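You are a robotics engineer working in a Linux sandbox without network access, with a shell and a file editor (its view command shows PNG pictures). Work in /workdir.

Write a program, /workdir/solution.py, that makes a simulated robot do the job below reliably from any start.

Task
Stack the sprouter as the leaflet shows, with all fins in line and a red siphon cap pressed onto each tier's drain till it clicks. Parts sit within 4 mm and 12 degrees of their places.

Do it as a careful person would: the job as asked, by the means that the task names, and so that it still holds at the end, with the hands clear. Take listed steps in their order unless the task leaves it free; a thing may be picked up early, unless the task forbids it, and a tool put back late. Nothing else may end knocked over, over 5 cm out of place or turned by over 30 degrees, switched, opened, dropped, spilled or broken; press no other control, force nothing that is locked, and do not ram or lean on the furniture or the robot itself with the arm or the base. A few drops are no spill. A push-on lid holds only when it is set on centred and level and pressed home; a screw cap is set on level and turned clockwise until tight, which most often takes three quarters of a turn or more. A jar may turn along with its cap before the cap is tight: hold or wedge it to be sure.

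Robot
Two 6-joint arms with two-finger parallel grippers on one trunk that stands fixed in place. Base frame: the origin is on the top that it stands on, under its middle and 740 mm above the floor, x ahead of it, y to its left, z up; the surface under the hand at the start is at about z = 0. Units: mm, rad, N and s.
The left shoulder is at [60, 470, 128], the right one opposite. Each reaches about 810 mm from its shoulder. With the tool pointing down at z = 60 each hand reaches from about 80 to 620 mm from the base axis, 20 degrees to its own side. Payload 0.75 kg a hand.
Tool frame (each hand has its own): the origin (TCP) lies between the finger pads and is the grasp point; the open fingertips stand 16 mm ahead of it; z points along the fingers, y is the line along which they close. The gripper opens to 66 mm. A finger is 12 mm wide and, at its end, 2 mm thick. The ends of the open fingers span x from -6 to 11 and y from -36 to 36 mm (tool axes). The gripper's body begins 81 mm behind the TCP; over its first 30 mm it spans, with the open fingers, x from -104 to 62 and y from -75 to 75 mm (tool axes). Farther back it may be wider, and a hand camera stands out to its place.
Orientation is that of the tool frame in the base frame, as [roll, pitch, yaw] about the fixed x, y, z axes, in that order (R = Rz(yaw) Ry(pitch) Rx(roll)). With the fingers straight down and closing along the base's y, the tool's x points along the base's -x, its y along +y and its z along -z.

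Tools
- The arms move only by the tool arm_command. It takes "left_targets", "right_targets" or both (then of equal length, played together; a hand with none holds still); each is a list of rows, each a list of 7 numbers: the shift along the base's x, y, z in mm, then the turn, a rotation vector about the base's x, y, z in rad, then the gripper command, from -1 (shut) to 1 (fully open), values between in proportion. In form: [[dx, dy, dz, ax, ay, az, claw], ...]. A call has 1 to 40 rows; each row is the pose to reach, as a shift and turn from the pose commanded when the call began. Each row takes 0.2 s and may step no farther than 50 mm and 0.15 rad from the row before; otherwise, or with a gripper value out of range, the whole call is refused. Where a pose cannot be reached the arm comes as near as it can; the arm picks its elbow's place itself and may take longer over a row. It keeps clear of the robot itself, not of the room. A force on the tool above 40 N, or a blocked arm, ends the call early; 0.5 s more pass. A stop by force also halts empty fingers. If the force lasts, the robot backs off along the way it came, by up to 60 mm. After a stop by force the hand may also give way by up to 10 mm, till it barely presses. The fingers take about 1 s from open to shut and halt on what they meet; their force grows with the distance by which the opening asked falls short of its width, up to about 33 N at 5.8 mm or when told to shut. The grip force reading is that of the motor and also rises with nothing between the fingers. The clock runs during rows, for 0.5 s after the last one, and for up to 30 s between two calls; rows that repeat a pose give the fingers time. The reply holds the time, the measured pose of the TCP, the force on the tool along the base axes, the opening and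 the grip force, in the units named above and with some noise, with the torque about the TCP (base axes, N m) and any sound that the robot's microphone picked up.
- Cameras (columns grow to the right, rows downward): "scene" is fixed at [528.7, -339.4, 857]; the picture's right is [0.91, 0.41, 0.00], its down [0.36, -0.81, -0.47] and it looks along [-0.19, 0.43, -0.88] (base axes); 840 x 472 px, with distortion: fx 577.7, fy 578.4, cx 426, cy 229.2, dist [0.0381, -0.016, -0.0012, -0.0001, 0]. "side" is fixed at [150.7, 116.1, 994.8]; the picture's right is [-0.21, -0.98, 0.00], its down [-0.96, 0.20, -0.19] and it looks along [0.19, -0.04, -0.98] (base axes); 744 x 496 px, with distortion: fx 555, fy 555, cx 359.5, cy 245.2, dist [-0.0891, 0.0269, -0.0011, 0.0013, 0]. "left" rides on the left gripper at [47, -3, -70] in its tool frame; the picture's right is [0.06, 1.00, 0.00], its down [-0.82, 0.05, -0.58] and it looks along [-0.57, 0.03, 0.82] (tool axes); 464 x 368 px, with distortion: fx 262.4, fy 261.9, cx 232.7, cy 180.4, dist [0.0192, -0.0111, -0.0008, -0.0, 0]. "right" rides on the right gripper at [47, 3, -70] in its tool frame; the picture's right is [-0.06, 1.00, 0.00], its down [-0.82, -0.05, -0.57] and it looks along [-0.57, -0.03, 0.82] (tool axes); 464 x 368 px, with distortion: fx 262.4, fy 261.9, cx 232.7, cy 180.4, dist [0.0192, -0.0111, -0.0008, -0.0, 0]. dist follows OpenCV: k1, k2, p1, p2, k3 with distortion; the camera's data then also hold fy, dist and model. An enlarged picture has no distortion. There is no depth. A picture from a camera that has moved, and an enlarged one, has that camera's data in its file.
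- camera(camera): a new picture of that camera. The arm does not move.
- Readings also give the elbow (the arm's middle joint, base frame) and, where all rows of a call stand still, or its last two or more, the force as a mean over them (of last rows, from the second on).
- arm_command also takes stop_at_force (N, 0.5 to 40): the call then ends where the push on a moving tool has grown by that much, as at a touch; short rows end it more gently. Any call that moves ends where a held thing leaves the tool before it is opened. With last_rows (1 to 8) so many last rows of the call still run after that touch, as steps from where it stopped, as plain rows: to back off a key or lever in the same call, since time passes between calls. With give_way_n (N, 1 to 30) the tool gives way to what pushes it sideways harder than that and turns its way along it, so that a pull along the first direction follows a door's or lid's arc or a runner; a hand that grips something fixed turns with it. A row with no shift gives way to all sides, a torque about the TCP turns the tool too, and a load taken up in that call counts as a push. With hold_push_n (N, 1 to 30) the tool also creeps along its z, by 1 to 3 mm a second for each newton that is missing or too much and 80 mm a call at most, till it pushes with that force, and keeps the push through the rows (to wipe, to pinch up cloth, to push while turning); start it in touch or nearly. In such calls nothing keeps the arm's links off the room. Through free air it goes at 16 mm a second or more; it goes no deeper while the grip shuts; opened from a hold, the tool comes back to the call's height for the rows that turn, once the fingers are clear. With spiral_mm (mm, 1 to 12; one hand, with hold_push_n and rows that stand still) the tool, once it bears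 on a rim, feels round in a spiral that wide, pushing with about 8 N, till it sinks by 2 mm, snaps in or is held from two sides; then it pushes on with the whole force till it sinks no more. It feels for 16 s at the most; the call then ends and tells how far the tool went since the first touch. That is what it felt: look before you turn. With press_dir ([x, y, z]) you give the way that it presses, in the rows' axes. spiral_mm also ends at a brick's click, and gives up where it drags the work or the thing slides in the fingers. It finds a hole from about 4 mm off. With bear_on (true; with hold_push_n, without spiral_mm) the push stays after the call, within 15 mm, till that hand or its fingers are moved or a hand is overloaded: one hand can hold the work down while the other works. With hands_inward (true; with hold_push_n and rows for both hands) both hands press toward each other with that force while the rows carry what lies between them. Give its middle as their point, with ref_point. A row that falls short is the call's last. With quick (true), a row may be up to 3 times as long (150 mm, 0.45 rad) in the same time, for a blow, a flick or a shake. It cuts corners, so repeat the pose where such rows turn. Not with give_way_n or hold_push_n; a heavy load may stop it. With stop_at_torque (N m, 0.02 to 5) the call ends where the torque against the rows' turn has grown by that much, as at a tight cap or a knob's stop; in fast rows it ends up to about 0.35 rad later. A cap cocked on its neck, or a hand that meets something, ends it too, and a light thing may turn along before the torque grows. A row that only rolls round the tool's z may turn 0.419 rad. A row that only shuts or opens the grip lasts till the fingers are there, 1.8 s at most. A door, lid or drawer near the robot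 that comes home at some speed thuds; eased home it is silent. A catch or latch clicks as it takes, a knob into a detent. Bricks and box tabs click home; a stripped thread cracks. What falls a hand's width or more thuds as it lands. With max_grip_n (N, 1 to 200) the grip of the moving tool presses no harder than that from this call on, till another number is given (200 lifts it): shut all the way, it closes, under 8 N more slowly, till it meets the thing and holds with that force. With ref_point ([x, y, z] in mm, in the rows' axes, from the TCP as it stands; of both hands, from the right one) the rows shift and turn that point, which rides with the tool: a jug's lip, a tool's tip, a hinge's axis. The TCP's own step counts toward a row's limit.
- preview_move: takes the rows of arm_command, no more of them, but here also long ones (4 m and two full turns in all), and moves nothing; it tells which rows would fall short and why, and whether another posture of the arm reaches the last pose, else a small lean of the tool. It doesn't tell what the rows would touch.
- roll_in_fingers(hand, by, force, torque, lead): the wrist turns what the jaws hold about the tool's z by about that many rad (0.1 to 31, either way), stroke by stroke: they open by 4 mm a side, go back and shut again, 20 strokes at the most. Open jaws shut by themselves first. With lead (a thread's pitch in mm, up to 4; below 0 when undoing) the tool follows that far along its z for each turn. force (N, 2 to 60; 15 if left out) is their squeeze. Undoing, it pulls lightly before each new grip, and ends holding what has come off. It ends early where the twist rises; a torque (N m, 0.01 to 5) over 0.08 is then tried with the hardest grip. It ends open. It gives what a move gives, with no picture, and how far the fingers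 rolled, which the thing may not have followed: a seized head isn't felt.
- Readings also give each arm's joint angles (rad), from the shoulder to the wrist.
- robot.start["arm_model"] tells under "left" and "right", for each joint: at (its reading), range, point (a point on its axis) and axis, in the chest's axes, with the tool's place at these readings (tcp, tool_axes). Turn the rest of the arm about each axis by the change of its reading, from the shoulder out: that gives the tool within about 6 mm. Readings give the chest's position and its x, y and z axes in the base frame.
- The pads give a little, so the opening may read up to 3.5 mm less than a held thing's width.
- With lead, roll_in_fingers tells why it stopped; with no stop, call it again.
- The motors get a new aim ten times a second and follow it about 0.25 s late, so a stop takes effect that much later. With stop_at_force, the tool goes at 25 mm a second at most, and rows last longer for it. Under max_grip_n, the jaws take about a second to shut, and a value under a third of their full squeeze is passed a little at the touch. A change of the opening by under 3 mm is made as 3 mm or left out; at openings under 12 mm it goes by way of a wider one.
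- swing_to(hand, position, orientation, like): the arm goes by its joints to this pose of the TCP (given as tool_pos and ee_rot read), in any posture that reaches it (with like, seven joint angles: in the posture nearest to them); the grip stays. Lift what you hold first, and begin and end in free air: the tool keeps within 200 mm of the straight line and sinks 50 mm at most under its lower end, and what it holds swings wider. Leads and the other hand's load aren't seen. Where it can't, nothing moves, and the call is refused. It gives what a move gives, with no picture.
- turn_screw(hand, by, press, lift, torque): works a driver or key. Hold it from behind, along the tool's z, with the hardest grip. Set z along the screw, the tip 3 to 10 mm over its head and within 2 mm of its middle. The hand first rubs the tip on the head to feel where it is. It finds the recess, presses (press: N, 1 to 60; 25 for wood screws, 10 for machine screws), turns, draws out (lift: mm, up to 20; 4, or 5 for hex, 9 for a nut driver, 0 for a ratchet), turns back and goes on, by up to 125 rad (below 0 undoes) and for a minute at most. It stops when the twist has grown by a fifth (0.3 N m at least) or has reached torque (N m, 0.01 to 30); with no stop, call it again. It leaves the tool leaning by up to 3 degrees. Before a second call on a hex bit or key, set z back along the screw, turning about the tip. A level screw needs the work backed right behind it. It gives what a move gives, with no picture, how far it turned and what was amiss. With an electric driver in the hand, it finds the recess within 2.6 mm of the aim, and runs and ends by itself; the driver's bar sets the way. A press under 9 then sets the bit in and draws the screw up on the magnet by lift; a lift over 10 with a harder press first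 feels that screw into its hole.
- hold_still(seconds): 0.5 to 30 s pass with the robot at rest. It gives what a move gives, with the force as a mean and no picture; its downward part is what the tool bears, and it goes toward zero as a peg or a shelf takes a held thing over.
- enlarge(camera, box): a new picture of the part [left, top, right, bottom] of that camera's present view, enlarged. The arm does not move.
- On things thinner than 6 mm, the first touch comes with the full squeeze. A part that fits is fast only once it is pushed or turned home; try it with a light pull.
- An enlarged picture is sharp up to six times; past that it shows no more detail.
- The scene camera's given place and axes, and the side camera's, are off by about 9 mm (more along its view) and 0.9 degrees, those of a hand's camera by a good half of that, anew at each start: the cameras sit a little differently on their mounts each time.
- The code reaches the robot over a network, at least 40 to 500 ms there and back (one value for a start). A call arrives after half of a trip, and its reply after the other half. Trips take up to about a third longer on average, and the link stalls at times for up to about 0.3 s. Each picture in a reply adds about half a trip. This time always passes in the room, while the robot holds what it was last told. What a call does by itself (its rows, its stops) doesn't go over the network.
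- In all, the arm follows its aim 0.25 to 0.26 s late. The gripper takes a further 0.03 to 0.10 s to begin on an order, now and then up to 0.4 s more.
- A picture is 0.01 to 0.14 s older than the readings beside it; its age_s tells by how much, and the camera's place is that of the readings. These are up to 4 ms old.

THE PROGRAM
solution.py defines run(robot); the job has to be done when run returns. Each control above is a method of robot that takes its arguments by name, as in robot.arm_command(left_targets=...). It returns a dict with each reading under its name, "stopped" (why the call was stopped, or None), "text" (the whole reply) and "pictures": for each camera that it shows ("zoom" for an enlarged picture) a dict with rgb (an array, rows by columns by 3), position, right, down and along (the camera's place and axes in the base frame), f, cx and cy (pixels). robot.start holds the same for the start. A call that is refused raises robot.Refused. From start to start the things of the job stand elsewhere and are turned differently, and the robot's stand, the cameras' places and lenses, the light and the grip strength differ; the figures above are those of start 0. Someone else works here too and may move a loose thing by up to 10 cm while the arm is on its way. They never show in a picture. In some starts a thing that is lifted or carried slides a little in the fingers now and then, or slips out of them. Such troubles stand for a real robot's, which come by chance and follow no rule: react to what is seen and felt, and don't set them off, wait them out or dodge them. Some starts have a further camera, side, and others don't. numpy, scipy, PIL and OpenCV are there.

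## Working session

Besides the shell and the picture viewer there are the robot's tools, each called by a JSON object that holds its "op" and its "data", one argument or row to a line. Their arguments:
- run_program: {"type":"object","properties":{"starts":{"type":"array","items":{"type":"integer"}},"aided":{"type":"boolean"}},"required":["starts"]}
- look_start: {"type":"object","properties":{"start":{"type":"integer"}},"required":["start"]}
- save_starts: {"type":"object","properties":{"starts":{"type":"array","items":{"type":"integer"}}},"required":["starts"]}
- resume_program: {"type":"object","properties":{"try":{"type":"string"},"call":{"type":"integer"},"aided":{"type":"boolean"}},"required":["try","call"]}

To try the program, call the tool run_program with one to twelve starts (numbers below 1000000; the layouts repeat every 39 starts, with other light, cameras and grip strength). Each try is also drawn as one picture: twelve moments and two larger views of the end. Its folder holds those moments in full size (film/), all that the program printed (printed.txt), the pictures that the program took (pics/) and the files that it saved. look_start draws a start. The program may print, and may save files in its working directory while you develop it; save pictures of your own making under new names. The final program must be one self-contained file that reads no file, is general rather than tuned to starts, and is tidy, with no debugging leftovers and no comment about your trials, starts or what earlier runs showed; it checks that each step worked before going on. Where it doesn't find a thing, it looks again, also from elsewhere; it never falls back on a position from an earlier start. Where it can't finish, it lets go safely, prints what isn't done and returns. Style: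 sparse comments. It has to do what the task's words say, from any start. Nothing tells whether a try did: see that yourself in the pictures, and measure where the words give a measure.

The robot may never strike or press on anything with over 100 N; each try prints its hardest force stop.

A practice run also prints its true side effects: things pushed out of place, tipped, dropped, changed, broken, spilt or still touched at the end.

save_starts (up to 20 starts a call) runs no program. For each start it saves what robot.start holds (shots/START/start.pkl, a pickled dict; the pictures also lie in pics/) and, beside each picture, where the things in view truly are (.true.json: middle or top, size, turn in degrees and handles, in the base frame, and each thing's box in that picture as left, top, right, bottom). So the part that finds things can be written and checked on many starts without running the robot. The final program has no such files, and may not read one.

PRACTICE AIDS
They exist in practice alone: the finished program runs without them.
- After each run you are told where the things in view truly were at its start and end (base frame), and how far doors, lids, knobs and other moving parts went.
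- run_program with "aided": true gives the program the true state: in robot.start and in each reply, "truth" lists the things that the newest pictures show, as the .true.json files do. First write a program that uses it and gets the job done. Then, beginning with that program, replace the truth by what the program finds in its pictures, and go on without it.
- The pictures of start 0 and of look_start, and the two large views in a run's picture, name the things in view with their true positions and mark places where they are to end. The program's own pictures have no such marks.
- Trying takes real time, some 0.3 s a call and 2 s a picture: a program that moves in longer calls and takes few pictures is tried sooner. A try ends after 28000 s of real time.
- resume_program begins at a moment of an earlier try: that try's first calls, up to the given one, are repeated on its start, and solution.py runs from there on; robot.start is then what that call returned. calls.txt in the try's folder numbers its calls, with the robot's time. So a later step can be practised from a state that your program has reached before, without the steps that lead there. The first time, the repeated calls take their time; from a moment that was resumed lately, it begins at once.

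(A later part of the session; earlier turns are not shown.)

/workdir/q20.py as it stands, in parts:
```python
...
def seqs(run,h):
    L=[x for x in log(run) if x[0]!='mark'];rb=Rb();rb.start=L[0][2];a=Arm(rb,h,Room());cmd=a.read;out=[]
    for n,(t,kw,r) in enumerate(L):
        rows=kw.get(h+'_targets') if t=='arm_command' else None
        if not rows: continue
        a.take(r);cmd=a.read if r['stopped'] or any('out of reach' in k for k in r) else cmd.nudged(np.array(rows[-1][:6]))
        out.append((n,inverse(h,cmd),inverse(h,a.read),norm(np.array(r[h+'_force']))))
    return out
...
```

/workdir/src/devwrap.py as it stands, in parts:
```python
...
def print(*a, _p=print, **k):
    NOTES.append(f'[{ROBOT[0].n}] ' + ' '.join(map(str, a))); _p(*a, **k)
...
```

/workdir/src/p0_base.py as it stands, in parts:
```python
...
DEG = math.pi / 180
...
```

View /workdir/v/a.png

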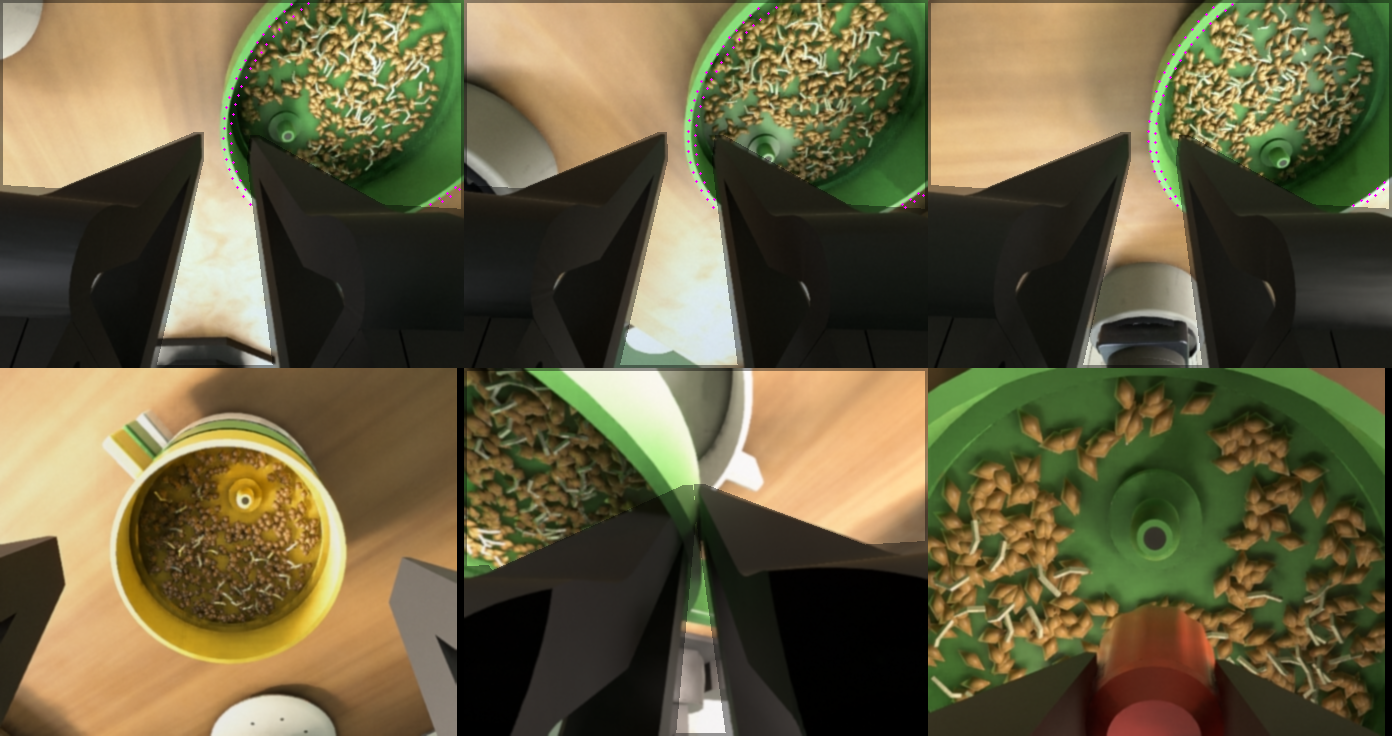

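```bash
cd /workdir && cat > q21.py <<'EOF'
from q20 import *
Q=seqs(sys.argv[1],sys.argv[2])
for p,c in zip(Q,Q[1:]):
    if int(sys.argv[3])<=c[0]<=int(sys.argv[4]): print(c[0],'dcmd',(c[1]-p[1])/DEG,'dq',(c[2]-p[2])/DEG,'cmd-q',(c[1]-c[2])/DEG)
EOF
python3 q21.py 019_start27 right 684 692; echo; python3 q21.py 019_start27 right 85 103; echo; python3 q21.py 019_start5 left 218 226
```

```text
684 dcmd [ 0.06 -2.54  5.42  1.3  -3.35 -1.65] dq [-0.02 -1.03  4.9   0.73 -3.13 -1.11] cmd-q [ 0.05 -3.85  4.33  1.32 -4.36 -1.44]
685 dcmd [ 0.1  -0.45  0.34  0.31 -0.45 -0.12] dq [ 0.04 -0.71  0.99  0.65 -0.93 -0.25] cmd-q [ 0.11 -3.59  3.68  0.98 -3.88 -1.31]
686 dcmd [ 0.06  1.41 -1.07 -0.55  0.4   0.5 ] dq [ 0.04 -0.16 -0.22 -0.1   0.2  -0.06] cmd-q [ 0.13 -2.02  2.83  0.53 -3.68 -0.75]
687 dcmd [ 0.01  0.34 -0.3  -0.27  0.22  0.2 ] dq [ 0.2   0.26 -0.61 -0.77  0.44  0.32] cmd-q [-0.06 -1.93  3.14  1.02 -3.9  -0.87]
688 dcmd [-0.65  0.12  0.96  0.7  -0.23 -0.51] dq [-0.03  0.24  0.5   0.88 -0.25 -0.09] cmd-q [-0.67 -2.05  3.6   0.85 -3.88 -1.29]
689 dcmd [-0.16 -1.34 -1.14 -0.51  0.1  -0.03] dq [-0.15  0.04 -1.66 -0.66  0.79  0.04] cmd-q [-0.69 -3.44  4.13  1.   -4.58 -1.35]
690 dcmd [ 0.   -0.1   1.99  0.45 -0.63 -0.07] dq [ 0.02 -0.1   2.88  0.23 -1.78  0.02] cmd-q [-0.7  -3.43  3.24  1.21 -3.43 -1.45]
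691 dcmd [0. 0. 0. 0. 0. 0.] dq [-0.03 -0.11  0.15  0.07 -0.14 -0.06] cmd-q [-0.67 -3.32  3.08  1.14 -3.29 -1.39]
692 dcmd [-0.02  1.96 -5.84 -0.48  4.33  1.33] dq [-0.01  1.   -6.28 -0.21  4.78  0.77] cmd-q [-0.68 -2.36  3.53  0.87 -3.73 -0.82]

85 dcmd [ 0.02  2.05 -1.66 -0.1   0.34  0.5 ] dq [ 0.05  0.44 -1.08 -0.35  0.28 -0.02] cmd-q [ 0.68  0.1  -1.43 -1.    0.06  0.63]
86 dcmd [-0.03  0.24  0.88  0.41 -0.01  0.2 ] dq [ 0.    0.3   0.07 -0.01  0.2   0.03] cmd-q [ 0.65  0.04 -0.62 -0.58 -0.15  0.79]
87 dcmd [-0.03 -0.   -0.01  0.25 -0.27  0.17] dq [ 0.01 -0.07  0.22  0.24 -0.31  0.49] cmd-q [ 0.6   0.1  -0.85 -0.57 -0.11  0.47]
88 dcmd [-0.05  0.1  -1.02  0.04  0.21 -0.71] dq [ 0.04  0.18 -0.68  0.12  0.14 -0.32] cmd-q [ 0.51  0.03 -1.19 -0.66 -0.04  0.08]
89 dcmd [-0.54 -1.45  1.13 -0.27  0.01 -0.01] dq [-0.06 -0.02  0.61  0.07 -0.12 -0.2 ] cmd-q [ 0.03 -1.4  -0.67 -1.    0.09  0.26]
90 dcmd [-0.02 -0.03 -0.99 -0.2   0.14  0.54] dq [ 0.   -0.08 -1.28 -0.2   0.7   0.12] cmd-q [ 0.   -1.34 -0.37 -1.   -0.47  0.69]
91 dcmd [-0.03 -0.06  1.45  0.   -0.21  0.17] dq [ 0.01  0.12  1.49 -0.25 -0.68  0.3 ] cmd-q [-0.03 -1.52 -0.41 -0.75  0.    0.56]
92 dcmd [-0.04 -0.05  0.84  0.49 -1.17 -0.88] dq [-0.02  0.01  0.72  0.44 -0.81 -0.2 ] cmd-q [-0.06 -1.58 -0.29 -0.7  -0.36 -0.12]
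93 dcmd [-0.02  0.02  0.65 -0.24 -0.95 -0.47] dq [-0.03 -0.08  1.15  0.02 -1.46 -0.32] cmd-q [-0.05 -1.48 -0.8  -0.96  0.15 -0.27]
94 dcmd [ 0.01  1.5   0.41 -0.05 -0.39 -0.37] dq [-0.05 -0.03  1.18 -0.06 -0.99 -0.89] cmd-q [ 0.    0.05 -1.57 -0.95  0.75  0.25]
95 dcmd [ 0.06  0.49 -0.94  0.02 -0.28  0.69] dq [-0.05  0.69 -1.21  0.19  0.41  0.03] cmd-q [ 0.11 -0.15 -1.31 -1.12  0.06  0.91]
96 dcmd [ 0.46 -1.24  1.18  0.03 -0.56 -0.13] dq [ 0.05 -0.08  0.9  -0.17 -0.81  0.24] cmd-q [ 0.52 -1.32 -1.04 -0.92  0.32  0.55]
97 dcmd [ 0.05 -0.06  0.78  0.23 -0.61 -0.48] dq [-0.    0.03  0.88  0.09 -0.69 -0.06] cmd-q [ 0.57 -1.41 -1.14 -0.78  0.41  0.13]
98 dcmd [ 0.05  1.36  0.69  0.04 -0.75 -0.27] dq [ 0.12 -0.05  1.95  0.15 -1.67 -0.46] cmd-q [ 0.5  -0.   -2.4  -0.89  1.33  0.32]
99 dcmd [-0.52  0.58 -1.24 -0.04 -0.34 -0.12] dq [ 0.03  0.07 -0.45 -0.01  0.27 -0.05] cmd-q [-0.04  0.5  -3.18 -0.92  0.71  0.25]
100 dcmd [ 0.    0.03  1.33  0.04 -0.61 -0.14] dq [-0.01  0.06  0.04 -0.02 -0.15 -0.03] cmd-q [-0.03  0.47 -1.89 -0.86  0.25  0.14]
101 dcmd [ 0.    0.11  0.47  0.04 -0.57 -0.13] dq [-0.03  0.16 -0.03  0.06 -0.26 -0.08] cmd-q [-0.    0.43 -1.39 -0.88 -0.05  0.08]
102 dcmd [ 0.52 -0.72 -0.56 -0.04  1.52  0.39] dq [ 0.03 -0.   -0.22 -0.05  1.04 -0.02] cmd-q [ 0.49 -0.29 -1.72 -0.88  0.43  0.5 ]
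103 dcmd [0. 0. 0. 0. 0. 0.] dq [-0.01 -0.05  0.06  0.11 -0.06 -0.04] cmd-q [ 0.5  -0.24 -1.78 -0.99  0.48  0.54]

218 dcmd [ 0.29  1.38  4.62  0.07 -5.31 -0.07] dq [ 0.29  1.66  3.63  0.1  -5.04  0.33] cmd-q [ 0.31 -1.03  1.81  0.14 -2.72 -0.18]
219 dcmd [-0.02 -1.4   0.17  0.   -0.16 -0.78] dq [ 0.01 -0.08  0.09  0.11 -0.04 -0.43] cmd-q [ 0.28 -2.34  1.89  0.03 -2.85 -0.53]
220 dcmd [-0.01 -0.16  0.11 -0.31 -0.13  0.04] dq [ 0.03 -0.07  0.04 -0.21 -0.02 -0.01] cmd-q [ 0.24 -2.42  1.96 -0.07 -2.96 -0.48]
221 dcmd [-0.04  1.3   0.5   0.22 -0.75  0.06] dq [ 0.03 -0.01  1.12  0.06 -1.31 -0.11] cmd-q [ 0.16 -1.12  1.34  0.09 -2.4  -0.31]
222 dcmd [-0.52  0.53 -0.85 -0.03 -0.35  0.56] dq [-0.04  0.24 -0.67 -0.14  0.01  0.23] cmd-q [-0.32 -0.83  1.16  0.2  -2.76  0.02]
223 dcmd [ 0.    0.21  1.08 -0.   -0.55  0.  ] dq [ 0.    0.01  0.18  0.06 -0.39  0.09] cmd-q [-0.32 -0.62  2.05  0.14 -2.91 -0.07]
224 dcmd [-0.01  0.24  0.33  0.02 -0.57 -0.37] dq [ 0.03 -0.15  0.28 -0.03 -0.33 -0.08] cmd-q [-0.35 -0.24  2.11  0.19 -3.15 -0.36]
225 dcmd [ 0.53 -0.98 -0.56  0.01  1.47 -0.18] dq [-0.03 -0.02  0.14  0.06  0.9  -0.03] cmd-q [ 0.2  -1.2   1.41  0.14 -2.58 -0.51]
226 dcmd [0. 0. 0. 0. 0. 0.] dq [ 0.    0.   -0.   -0.    0.   -0.11] cmd-q [ 0.2  -1.2   1.41  0.15 -2.58 -0.4 ]
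```

```bash
cd /workdir && wc -l src/*.py && cat build.sh
```

```text
   51 src/devwrap.py
  174 src/p0_base.py
  421 src/p1_vision.py
  385 src/p2_arm.py
  129 src/p3_calib.py
  182 src/p4_plan.py
  189 src/p5_scout.py
  260 src/p6_job.py
 1791 total
#!/bin/bash
# build.sh            final program
# build.sh dev [x.py] with logging (and an experiment's run)
cd /workdir
if [ "$1" = dev ]; then cat src/p[0-9]*.py $2 src/devwrap.py > solution.py; else cat src/p[0-9]*.py | grep -v '#D$' > solution.py; fi
python3 -m py_compile solution.py && wc -l solution.py
```

```bash
cd /workdir && cat src/p0_base.py src/p1_vision.py
```

```text
"""Stacks the sprouter: dish, green tier, cap, yellow tier, cap, teal tier, cap, lid.

Lengths are in mm and angles in rad. The arms and cameras are first calibrated on the
parts themselves; every pose after that is measured again just before it is used.
"""
import collections
import contextlib
import copy
import functools
import itertools
import math

import cv2
import numpy as np
from scipy.spatial import ConvexHull
from scipy.spatial.transform import Rotation

DEG = math.pi / 180
UP = np.array([0.0, 0.0, 1.0])

# A part's frame has its origin under its axis and x toward the fin.
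TIERS = ("green", "yellow", "teal")
PARTS = ("dish", *TIERS, "lid")
RADIUS, WALL_RADIUS, MOUTH_RADIUS, FOOT_RADIUS, FOOT = 64.0, 62.5, 60.8, 58.5, 7.0
HEIGHT = {"dish": 40.0, "green": 42.0, "yellow": 42.0, "teal": 42.0, "lid": 10.0}
FIN_END, FIN_HALF, FIN_LOW, FIN_HIGH = 86.0, 3.8, 15.0, 39.3
DRAIN_ANGLE = {"green": 180 * DEG, "yellow": -60 * DEG, "teal": 60 * DEG}
DRAIN_OFFSET, DRAIN_TOP, DRAIN_SEAT, TIER_FLOOR = 31.0, 18.0, 7.5, 4.0
KNOB_RADIUS, KNOB_TOP, VENT_RING = 12.0, 34.0, 38.0
# A cap's frame has its origin in its middle and z toward the closed end.
CAP_RADIUS, CAP_HALF = 9.0, 12.5
# The leaflet's frame has its origin in the middle of its front foot and x toward its back.
LEAFLET_HALF, LEAFLET_TOP, LEAFLET_LEAN = 210.0, 264.0, 30 * DEG

WORK_MIDDLE, WORK_HALF = np.array([340.0, 130.0, 0.0]), (300, 430)
SHOULDER = {"left": np.array([60.0, 470.0, 128.0]), "right": np.array([60.0, -470.0, 128.0])}
UPPER_ARM, FOREARM, HAND, ELBOW_SET = 305.94, 300.0, 199.8, 0.1974
FULL_GAP, TIP, TIP_MIDDLE = 66.0, 16.7, 3.3


class Trouble(Exception):
    """A step went wrong in a way that a new attempt may mend."""


def rot_x(a):
    c, s = math.cos(a), math.sin(a)
    return np.array([[1, 0, 0], [0, c, -s], [0, s, c]])


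def rot_y(a):
    c, s = math.cos(a), math.sin(a)
    return np.array([[c, 0, s], [0, 1, 0], [-s, 0, c]])


def rot_z(a):
    c, s = math.cos(a), math.sin(a)
    return np.array([[c, -s, 0], [s, c, 0], [0, 0, 1]])


def turn(vector):
    return cv2.Rodrigues(np.array(vector, float))[0]


def turn_vector(rot):
    return Rotation.from_matrix(rot).as_rotvec()


def norm(v):
    return np.linalg.norm(v, axis=-1)


def unit(v):
    return v / (norm(v)[..., None] + 1e-12)


def wrap(angle, period=2 * math.pi):
    return (angle + period / 2) % period - period / 2


def bearing(v):
    return math.atan2(v[1], v[0])


def ray(angle):
    return np.array([math.cos(angle), math.sin(angle), 0.0])


def circle(radius, z, count=72):
    a = np.arange(count) * 2 * math.pi / count
    return np.c_[radius * np.cos(a), radius * np.sin(a), np.full(count, z)]


def grid(*ranges):
    return np.array(list(itertools.product(*ranges)), float)


class Pose:
    def __init__(self, pos=(0, 0, 0), rot=np.eye(3)):
        self.pos, self.rot = np.array(pos, float), np.array(rot, float)

    def __matmul__(self, other):
        return Pose(self.apply(other.pos), self.rot @ other.rot)

    def apply(self, points):
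        return np.asarray(points) @ self.rot.T + self.pos

    def local(self, points):
        return (np.asarray(points) - self.pos) @ self.rot

    def inverse(self):
        return Pose(-self.pos @ self.rot, self.rot.T)

    def shifted(self, shift):
        return Pose(self.pos + shift, self.rot)

    def nudged(self, six):
        return Pose(self.pos + six[:3], turn(six[3:]) @ self.rot)

    @property
    def yaw(self):
        return bearing(self.rot[:, 0])

    @property
    def axis(self):
        return self.rot[:, 2]

    @property
    def tilt(self):
        return math.acos(np.clip(self.rot[2, 2], -1, 1))


def upright(pos, yaw=0.0):
    return Pose(pos, rot_z(yaw))


def tool_down(yaw, lean=0.0):
    """Tool pointing down with its camera looking toward yaw, its tip leaning that way."""
    return rot_z(yaw) @ rot_y(-lean) @ np.diag([-1.0, 1.0, -1.0])


def links(hand, q):
    """Tool pose, elbow and wrist for six joint angles."""
    waist = rot_z(q[0])
    elbow = SHOULDER[hand] + waist @ rot_y(q[1] + ELBOW_SET)[:, 2] * UPPER_ARM
    forearm = waist @ rot_y(q[1] + q[2])
    wrist = elbow + forearm[:, 2] * FOREARM
    rot = forearm @ rot_z(q[3]) @ rot_y(q[4]) @ rot_z(q[5])
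    return Pose(wrist + rot[:, 2] * HAND, rot), elbow, wrist


def forward(hand, q):
    return links(hand, q)[0]


def inverse(hand, pose):
    """Joint angles with the elbow up; out of reach, those of the stretched arm."""
    w = pose.pos - pose.axis * HAND - SHOULDER[hand]
    d = min(max(math.hypot(*w), 20.0), UPPER_ARM + FOREARM - 1e-6)
    waist, line = math.atan2(w[1], w[0]), math.atan2(math.hypot(w[0], w[1]), w[2])
    upper = line - math.acos((UPPER_ARM ** 2 + d * d - FOREARM ** 2) / (2 * UPPER_ARM * d))
    fore = line + math.acos((FOREARM ** 2 + d * d - UPPER_ARM ** 2) / (2 * FOREARM * d))
    m = (rot_z(waist) @ rot_y(fore)).T @ pose.rot
    return np.array([waist, upper - ELBOW_SET, fore - upper + ELBOW_SET, math.atan2(m[1, 2], m[0, 2]),
                     math.acos(min(max(m[2, 2], -1), 1)), math.atan2(m[2, 1], -m[2, 0])])


def finger_section(side, gap, back):
    """The four corners of a finger, this far behind its tip, in the tool frame."""
    return grid((TIP_MIDDLE + 5 + 0.22 * back, TIP_MIDDLE - 5 - 0.323 * back),
                side * (gap / 2 + np.array([0.081 * back, 1.8 + 0.373 * back])), [TIP - back])


def finger_shape(side, gap, length):
    return np.r_[finger_section(side, gap, 0), finger_section(side, gap, length)]
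# ---------------------------------------------------------------- pictures

def ramp(x, low, high):
    return np.clip((x - low) / (high - low), 0, 1)


def tint(rgb):
    """Log colour ratios and a little brightness: nearly blind to shadows."""
    log = np.log(rgb + 8)
    return np.stack([log[..., 0] - log[..., 1], log[..., 1] - log[..., 2], 0.3 * log.mean(-1)], -1)


def likeness(colour, rgb):
    if colour.startswith("lit "):
        return np.maximum(likeness(colour[4:], rgb), ramp(rgb[..., :2].min(-1), 232, 248))
    t = tint(rgb)
    a, b, light = t[..., 0], t[..., 1], rgb.max(-1)
    if colour == "yellow":
        return ramp(b - 1.3 * a, 0.22, 0.42) * ramp(a, -0.18, -0.06) * ramp(b, 0.3, 0.5)
    if colour == "green":
        return ramp(-a, 0.04, 0.16) * ramp(b + 0.55 * a, 0.0, 0.14)
    if colour == "teal":
        return ramp(-a, 0.1, 0.25) * ramp(-b - 0.55 * a, -0.1, 0.02)
    if colour == "red":
        return ramp(a - b, 0.12, 0.42) * ramp(a, 0.3, 0.55)
    if colour == "white":
        return ramp(-np.abs(a - 0.03), -0.2, -0.12) * ramp(-b, -0.4, -0.26) * ramp(light, 70, 110)
    return ramp(-light, -125, -85) * ramp(-np.hypot(a, b), -0.65, -0.4)


class View:
    """A picture, its camera's pose and the pixels that the fingers hide."""

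    def __init__(self, picture, pose):
        self.pose = pose
        self.rgb = cv2.GaussianBlur(picture["rgb"].astype(np.float32), (0, 0), 0.7)
        self.focal = np.array([picture["f"], picture.get("fy", picture["f"])])
        self.centre = np.array([picture["cx"], picture["cy"]])
        self.dist = picture.get("dist")
        self.open = np.zeros(self.rgb.shape[:2], np.float32)
        self.open[3:-3, 3:-3] = 1

    def project(self, points, pose=None):
        p = (pose or self.pose).local(points)
        depth = np.maximum(p[..., 2], 1.0)
        x, y = np.clip(p[..., 0] / depth, -20, 20), np.clip(p[..., 1] / depth, -20, 20)
        if self.dist is not None:
            k1, k2, p1, p2 = self.dist[:4]
            r2 = np.minimum(x * x + y * y, 1.6)
            gain = 1 + k1 * r2 + k2 * r2 * r2
            x, y = (x * gain + 2 * p1 * x * y + p2 * (r2 + 2 * x * x),
                    y * gain + 2 * p2 * x * y + p1 * (r2 + 2 * y * y))
        return np.stack([x, y], -1) * self.focal + self.centre

    def onto_level(self, pixel, z):
        """The point at height z that shows at this pixel."""
        aim = np.array(pixel, float)
        for _ in range(3):
            way = self.pose.rot @ np.r_[(aim - self.centre) / self.focal, 1]
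            aim += pixel - self.project(self.pose.pos + 500 * way)
        return self.pose.pos + way * (z - self.pose.pos[2]) / min(way[2], -1e-3)

    def scale(self, point):
        """Pixels per mm at this point."""
        return self.focal[0] / max(self.pose.local(point)[2], 1.0)

    def sample(self, pixels, image=None):
        image = self.rgb if image is None else image
        flat = pixels.reshape(-1, 2).astype(np.float32)
        padded = np.resize(flat, (len(flat) // 1024 + 1, 1024, 2))
        values = cv2.remap(image, padded, None, cv2.INTER_LINEAR).reshape(-1, *image.shape[2:])
        return values[:len(flat)].reshape(pixels.shape[:-1] + image.shape[2:])

    def shows(self, pixels):
        return self.sample(pixels, self.open) > 0.99

    def cover(self, points):
        mask = np.zeros(self.open.shape, np.uint8)
        cv2.fillConvexPoly(mask, cv2.convexHull(np.round(self.project(points)).astype(np.int32)), 1)
        return mask

    def hide(self, points, margin=3):
        self.open[cv2.dilate(self.cover(points), np.ones((2 * margin + 1,) * 2, np.uint8)) > 0] = 0


def given_pose(picture):
    u, _, v = np.linalg.svd(np.c_[picture["right"], picture["down"], picture["along"]])
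    return Pose(picture["position"], u @ v)


# ---------------------------------------------------------------- fitting shapes to edges

FIN_TOP = grid((RADIUS - 1, FIN_END - 0.4), (0.3 - FIN_HALF, FIN_HALF - 0.3), [FIN_HIGH])
FIN_SHAPE = np.r_[FIN_TOP, FIN_TOP - (FIN_HIGH - FIN_LOW) * UP]
KNOB_HEAD = np.r_[circle(KNOB_RADIUS, KNOB_TOP - 2.5, 36), circle(KNOB_RADIUS - 2.3, KNOB_TOP, 36)]
CAP_HEAD = np.r_[circle(CAP_RADIUS, CAP_HALF - 3, 36), circle(CAP_RADIUS - 2.7, CAP_HALF, 36)]
CAP_SHAPE = np.r_[circle(CAP_RADIUS - 0.2, -CAP_HALF, 36), CAP_HEAD]


def colour_of(name):
    return "white" if name in ("dish", "lid") else name


def body_shape(name):
    if name == "dish":
        return np.r_[circle(RADIUS, 1.5), circle(RADIUS, HEIGHT[name])]
    return np.r_[circle(FOOT_RADIUS, 0), circle(RADIUS, 7.5 if name == "lid" else FOOT), circle(RADIUS, HEIGHT[name])]


def body_shapes(name):
    return [(body_shape(name), colour_of(name))]


def top_shapes(name, fin=True):
    """A part's upper edges, which may be washed out. Its sides are left out: they mirror what is around them."""
    colour = "lit " + colour_of(name)
    rim = (circle(RADIUS, HEIGHT[name]), colour)
    if name == "lid":
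        return [rim, (KNOB_HEAD, "green")]
    return [rim, (circle(MOUTH_RADIUS, HEIGHT[name]), "mouth")] + fin * [(FIN_TOP, colour)]


def cap_shapes(pose):
    """A standing cap's side mirrors the table, so only its upper end is matched."""
    if abs(pose.axis[2]) < 0.7:
        return [(CAP_SHAPE, "red")]
    return [(CAP_HEAD if pose.axis[2] > 0 else circle(CAP_RADIUS - 0.2, -CAP_HALF, 36), "red")]


def silhouette(view, shape, pose, count):
    """Evenly spaced points of a convex shape's outline, their pixels and outward normals."""
    flat = view.project(pose.apply(shape))
    order = cv2.convexHull(flat.astype(np.float32), returnPoints=False)[:, 0]
    after = np.roll(order, -1)
    sides = flat[after] - flat[order]
    run = np.r_[0, np.cumsum(norm(sides))]
    at = (np.arange(count) + 0.5) * run[-1] / count
    k = np.clip(np.searchsorted(run, at) - 1, 0, len(order) - 1)
    share = ((at - run[k]) / (run[k + 1] - run[k] + 1e-9))[:, None]
    points = shape[order[k]] * (1 - share) + shape[after[k]] * share
    return points, view.project(pose.apply(points)), unit(sides[k][:, ::-1] * [1, -1])


def outline(view, shapes, pose, count):
    """The visible outline of a thing: (points, pixels, normals, colour) for each piece."""
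    hulls = [cv2.convexHull(view.project(pose.apply(shape)).astype(np.float32)) for shape, _ in shapes]
    pieces = []
    for i, (shape, colour) in enumerate(shapes):
        points, pixels, normals = silhouette(view, shape, pose, count)
        keep = view.shows(pixels)
        if colour == "mouth":
            normals = -normals
        for k, (hull, (_, other)) in enumerate(zip(hulls, shapes)):
            if k != i and other == colour:
                keep &= [cv2.pointPolygonTest(hull, (float(u), float(v)), True) < -2 for u, v in pixels]
        pieces.append((points[keep], pixels[keep], normals[keep], colour))
    return pieces


def find_edges(view, pixels, normals, colour, reach):
    """Where along each normal the colour ends, and whether there is such an edge."""
    steps = np.arange(-round(reach) - 3, round(reach) + 3.1, 0.5)
    along = pixels[:, None] + steps[None, :, None] * normals[:, None]
    rgb = view.sample(along)
    t = tint(rgb)
    if colour == "mouth":
        like = ramp(t[..., 2], t[..., 2].min(1)[:, None], t[..., 2].max(1)[:, None] + 1e-6)
    else:
        like = likeness(colour, rgb)
    contrast = norm(t[:, 8:-4] - t[:, 4:-8])
    inside, outside = np.maximum(like[:, 1:-11], like[:, 3:-9]), like[:, 10:-2]
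    score = np.minimum(contrast, 0.25 + 0.25 * contrast) * (0.15 + inside) * (1.2 - 0.8 * outside)
    score *= view.shows(along[:, 6:-6])
    best = score.argmax(1)
    rows = np.arange(len(best))
    step = rgb[rows, best + 10] - rgb[rows, best + 2]
    slope = np.maximum(((rgb[:, 2:] - rgb[:, :-2]) * step[:, None]).sum(2), 0) ** 2
    slope *= np.abs(np.arange(slope.shape[1]) - (best + 5)[:, None]) <= 3
    shift = (slope * steps[1:-1]).sum(1) / (slope.sum(1) + 1e-9)
    found = (score[rows, best] > 0.025) & (best > 0) & (best < score.shape[1] - 1)
    return pixels + shift[:, None] * normals, found


class Edges:
    """Edge pixels that were matched to points on a thing's outline."""

    def __init__(self, view, shapes, pose, reach, count=120):
        rows, self.sought, self.full = [np.zeros((0, 7))], 0, count
        for points, pixels, normals, colour in outline(view, shapes, pose, count):
            if len(points):
                edge, found = find_edges(view, pixels, normals, colour, reach)
                rows.append(np.c_[points, edge, normals][found])
                self.sought += len(points)
        self.view, self.rows = view, np.vstack(rows)

    def misfit(self, pose, camera=None):
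        pixels = self.view.project(pose.apply(self.rows[:, :3]), camera)
        return ((pixels - self.rows[:, 3:5]) * self.rows[:, 5:]).sum(1)

    def agreement(self, pose, camera=None, within=1.0):
        """The share of the visible outline that lies on an edge."""
        if self.sought < 0.15 * self.full:
            return 0.0
        return (np.abs(self.misfit(pose, camera)) < within).sum() / self.sought


def solve(misfit, spread, softness, start=None):
    """Robust least squares in pixels, each unknown held to zero by its spread."""
    spread = np.maximum(spread, 1e-6)
    x = np.zeros(len(spread)) if start is None else start / spread
    for _ in range(6):
        r = misfit(x * spread)
        jac = np.array([(misfit((x + 1e-3 * e) * spread) - r) * 1e3 for e in np.eye(len(x))]).T
        weighted = jac.T / (1 + (r / softness) ** 2) / max(softness, 0.6) ** 2
        step = np.linalg.solve(weighted @ jac + np.eye(len(x)), -weighted @ r - x)
        x += step
        if np.abs(step).max() < 2e-3:
            break
    return x * spread


def fit_pose(view, shapes, guess, spread, reach):
    """Refines a pose on edges up to reach mm away; spread says how far it may shift and turn."""
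    scale, x = view.scale(guess.pos), np.zeros(6)
    reach = max(4.0, reach * scale)
    for pixels in (reach, reach, max(reach / 2, 3), max(reach / 4, 2), max(reach / 8, 2), max(reach / 12, 2)):
        edges = Edges(view, shapes, guess.nudged(x), pixels)
        if len(edges.rows) < 12:
            return guess, 0.0
        x = solve(lambda y: edges.misfit(guess.nudged(y)), spread, 0.2 * pixels, x)
    return guess.nudged(x), edges.agreement(guess.nudged(x), within=max(1.0, 0.3 * scale))


# ---------------------------------------------------------------- finding things

def edge_match(view, pixels, outward, colour):
    """How clearly a colour ends at each pixel, going outward, and whether that place shows."""
    inner, outer = view.sample(pixels - outward), view.sample(pixels + outward)
    contrast = ramp(norm(tint(inner) - tint(outer)), 0.03, 0.16)
    return (contrast * likeness(colour, inner) * (1 - 0.5 * likeness(colour, outer)),
            view.shows(pixels - outward) & view.shows(pixels + outward))


def body_scores(view, name, centres):
    """How well a part's body would match the picture at each of these places."""
    colour, top = colour_of(name), HEIGHT[name]
    low = 7.5 if name == "lid" else 3.0
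    spokes = circle(1, 0, 32)
    facing = (view.pose.pos - centres) @ spokes.T > RADIUS
    rim = centres[:, None] + RADIUS * spokes + np.where(facing, low, top)[..., None] * UP
    pixels = view.project(rim)
    outward = unit(view.project(rim + spokes) - pixels)
    span = np.maximum(3.5 * view.focal[0] / norm(rim - view.pose.pos), 2.0)[..., None] * outward
    match, seen = edge_match(view, pixels, span, colour)
    score = (match * seen).sum(1) / np.maximum(seen.sum(1), 20)
    if colour == "yellow":
        # Washed-out green passes for yellow, but never all over.
        wall = view.sample(view.project(centres[:, None] + circle(WALL_RADIUS - 4, top - 16, 16)))
        score *= 1 - ramp(likeness("green", wall).mean(1), 0.1, 0.3)
    if colour == "white":
        middle = view.project(centres[:, None] + np.r_[circle(5, 26, 4), [[0, 0, 30]]])
        knob = likeness("green", view.sample(middle)).max(1)
        plate = likeness("white", view.sample(view.project(centres[:, None] + circle(50, top, 8)))).mean(1)
        score *= (0.3 + 0.7 * (knob if name == "lid" else 1 - knob)) * (0.4 + 0.6 * plate)
    return score


def find_body(view, name, middle, half_size, z=0.0):
    """The best place for a part within a box, refined on its edges, and how well it fits."""
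    centres = grid(*(np.arange(m - h, m + h + 1, 3.0) for m, h in zip(middle[:2], half_size)), [z])
    probes = view.project(centres[:, None] + circle(WALL_RADIUS - 1, HEIGHT[name], 6))
    centres = centres[(likeness(colour_of(name), view.sample(probes)) > 0.3).sum(1) >= 2]
    if not len(centres):
        return None, 0.0
    scores = np.concatenate([body_scores(view, name, c) for c in np.array_split(centres, len(centres) // 4000 + 1)])
    if scores.max() < 0.3:
        return None, 0.0
    guess = upright(centres[scores.argmax()])
    pose, agreement = fit_pose(view, body_shapes(name), guess, [5, 5, 3, 0.01, 0.01, 0], 5)
    return pose, min(agreement, 1.6 * scores.max())


def find_rim(view, name, pose, reach):
    """The pose shifted by up to reach mm and tilted so that its rim matches best, and how well."""
    shifts = grid(*[np.arange(-reach, reach + 0.1)] * 2, [0])
    rings = [view.project(pose.apply(circle(WALL_RADIUS + out, HEIGHT[name])) + shifts[:, None])
             for out in (-3.2, 0, 3.2)]
    inner, top, outer = (view.sample(ring) for ring in rings)
    steps = [ramp(norm(tint(top) - tint(side)), 0.01, 0.1) for side in (outer, inner)]
    match = likeness("lit " + colour_of(name), top) * (steps[0] + (name != "lid") * steps[1])
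    pose = pose.shifted(shifts[(match * view.shows(rings[0]) * view.shows(rings[2])).sum(1).argmax()])
    return max((fit_pose(view, top_shapes(name, False), pose.shifted(shift), [3, 3, 4, 0.06, 0.06, 0], 3)
                for shift in [0, *circle(2.2, 0, 5)]), key=lambda found: found[1])


def find_fin(view, name, pose):
    """The pose turned about its axis so that the fin matches best, and how well."""
    span = max(1.5, 1.5 * view.scale(pose.pos))
    body = cv2.dilate(view.cover(pose.apply(body_shape(name))), np.ones((5, 5), np.uint8)).astype(np.float32)
    scores = []
    for yaw in np.arange(0, 360, 1.5) * DEG:
        _, pixels, normals = silhouette(view, FIN_SHAPE, pose @ upright([0, 0, 0], yaw), 40)
        match, seen = edge_match(view, pixels, span * normals, "lit " + colour_of(name))
        seen &= view.sample(pixels, body) < 0.01
        scores.append((match * seen).sum() / max(seen.sum(), 12))
    return pose @ upright([0, 0, 0], np.argmax(scores) * 1.5 * DEG), max(scores)


def find_vents(view, pose):
    """The lid's pose turned so that its ring of eight vents matches."""
    angles = np.arange(-22, 23) * DEG
    rings = [pose.apply(circle(VENT_RING, HEIGHT["lid"], 8) @ rot_z(a).T) for a in angles]
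    light = view.sample(view.project(np.array(rings))).sum(-1)
    return pose @ upright([0, 0, 0], angles[(light / np.median(light + 1, 0)).sum(1).argmin()])


def find_bore(view, near):
    """The middle of the drain's dark bore on the level of near, or None."""
    places = near + grid(*[np.arange(-6, 6.01, 0.2)] * 2, [0])
    light = np.log(view.rgb.sum(-1) + 20)
    ring, disc = (view.project(places[:, None] + circle(radius, 0, 12)) for radius in (2.9, 1.5))
    score = np.sort(view.sample(ring, light), 1)[:, 2] - np.sort(view.sample(disc, light), 1)[:, -2]
    score *= view.shows(disc).all(1)
    if score.max() < 0.2:
        return None
    weights = np.maximum(score - 0.7 * score.max(), 0) * (norm(places - places[score.argmax()]) < 2)
    return np.average(places, 0, weights)


def find_leaflet(views):
    """The pose of the standing leaflet that suits all views best, and how well it does."""
    width, length = LEAFLET_HALF, LEAFLET_TOP / math.cos(LEAFLET_LEAN)
    across, along = np.linspace(25 - width, width - 25, 8), np.linspace(25, length - 25, 6)
    border = np.r_[grid([0], across, [0, length]), grid([0], [-width, width], along)] @ rot_y(LEAFLET_LEAN).T
    inward = np.r_[grid([0], 0 * across, [1, -1]), grid([0], [1, -1], 0 * along)] @ rot_y(LEAFLET_LEAN).T
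    images = [np.dstack([tint(view.rgb), likeness("white", view.rgb)]).astype(np.float32) for view in views]

    def score(places, yaw, span):
        match, seen = 0, 0
        for view, image in zip(views, images):
            pixels = [view.project(places[:, None] + (border + s * inward) @ rot_z(yaw).T) for s in (span, -span)]
            inner, outer = (view.sample(p, image) for p in pixels)
            shown = view.shows(pixels[0]) & view.shows(pixels[1])
            contrast = ramp(norm((inner - outer)[..., :3]), 0.03, 0.16)
            match = match + shown * contrast * inner[..., 3] * (1 - 0.7 * outer[..., 3])
            seen = seen + shown
        return (match / (seen + 0.5)).mean(1)

    pose, fit = upright(WORK_MIDDLE + [260, 0, 0]), 0.0
    for pitch, reach, turns in ((8, (130, 280), np.arange(-15, 16, 3)), (2, (12, 20), np.arange(-3, 3.1, 0.75))):
        places = pose.pos + grid(*(np.arange(-r, r + 1, pitch * k) for r, k in zip(reach, (1, 1.5))), [0])
        yaws = pose.yaw + turns * DEG
        scores = np.array([score(places, yaw, 2 + 0.7 * pitch) for yaw in yaws])
        turned, placed = np.unravel_index(scores.argmax(), scores.shape)
        pose, fit = upright(places[placed], yaws[turned]), scores.max()
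    return pose, fit


def red_spots(view, z=CAP_RADIUS):
    """Places at this height where a red blob of a cap's size shows, the reddest first."""
    mask = ((likeness("red", view.rgb) > 0.5) & (view.open > 0)).astype(np.uint8)
    mask = cv2.morphologyEx(mask, cv2.MORPH_CLOSE, np.ones((3, 3), np.uint8))
    spots = []
    for contour in cv2.findContours(mask, cv2.RETR_EXTERNAL, cv2.CHAIN_APPROX_SIMPLE)[0]:
        moments = cv2.moments(cv2.convexHull(contour))
        if moments["m00"] < 12:
            continue
        pixel = np.array([moments["m10"], moments["m01"]]) / moments["m00"]
        spot = view.onto_level(pixel, z)
        slant = view.pose.local(spot)[2] / norm(spot - view.pose.pos)
        area = moments["m00"] * slant / view.scale(spot) ** 2
        t = tint(view.sample(pixel + grid((-1, 0, 1), (-1, 0, 1)) * math.sqrt(moments["m00"]) / 4))
        redness = np.percentile(t[:, 0] - t[:, 1], 75)
        if 130 < area < 720 and redness > 0.4:
            spots.append((redness, spot))
    return [spot for _, spot in sorted(spots, key=lambda s: -s[0])]


def lying_cap(pos, heading):
    """A cap on its side with its closed end toward heading; its x points down."""
    return Pose(pos, rot_z(heading) @ rot_y(math.pi / 2))


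def fit_cap(view, spot):
    """Tries a cap standing and lying in all directions at a red spot; the best pose and its fit."""
    floor, scale = spot[2] - CAP_RADIUS, view.scale(spot)
    standing = Pose([*view.onto_level(view.project(spot), floor + 18)[:2], floor + CAP_HALF])
    best = (math.inf, None, 0.0)
    for guess in [standing] + [lying_cap(spot, heading * 30 * DEG) for heading in range(12)]:
        pose, agreement = fit_pose(view, cap_shapes(guess), guess, [4, 4, 0, 0, 0, 0.4], 4)
        edges = Edges(view, cap_shapes(pose), pose, max(3.0, 2 * scale))
        misses = np.minimum(np.abs(edges.misfit(pose)) / scale, 1.0)
        cost = (misses.sum() + edges.sought - len(misses)) / max(edges.sought, 1)
        if agreement > 0 and cost < best[0]:
            best = (cost, pose, agreement)
    _, pose, agreement = best
    if pose and pose.axis[2] > 0.7:
        middle, rim = (np.median(view.sample(view.project(pose.apply(circle(r, CAP_HALF))))[:, 0]) for r in (2.5, 6.8))
        note("      end", middle / rim)  #D
        if middle < 0.75 * rim:
            pose = Pose(pose.pos, rot_x(math.pi))
    return pose, agreement


def fit_fingers(pictures, mount):
    """Edges of the open fingers, which stand still while the background changes."""
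    view = View(dict(pictures[0], rgb=np.percentile([p["rgb"] for p in pictures], 75, axis=0)), mount)
    shapes = [(finger_shape(side, FULL_GAP, 80), "dark") for side in (-1, 1)]
    points, _, normals = (np.vstack(c) for c in zip(*(silhouette(view, s, Pose(), 900) for s, _ in shapes)))
    tips = points[:, 2] > TIP - 22
    shifts = grid(range(-8, 9, 2), range(-8, 9, 2), range(-18, 19, 3)) @ mount.rot.T
    pixels = view.project(points[tips] - shifts[:, None])
    light = np.log(view.rgb.mean(-1) + 8)
    step = view.sample(pixels + 4 * normals[tips], light) - view.sample(pixels - 4 * normals[tips], light)
    view.pose = mount.shifted(shifts[step.sum(1).argmax()])
    for reach in (6, 4, 2):
        edges = Edges(view, shapes, Pose(), reach, 900)
        edges.rows = edges.rows[edges.rows[:, 2] > TIP - 22]
        view.pose = view.pose.nudged(solve(lambda x: edges.misfit(Pose(), view.pose.nudged(x)),
                                           [5] * 3 + [0.002] * 3, 0.2 * reach))
    return edges
```

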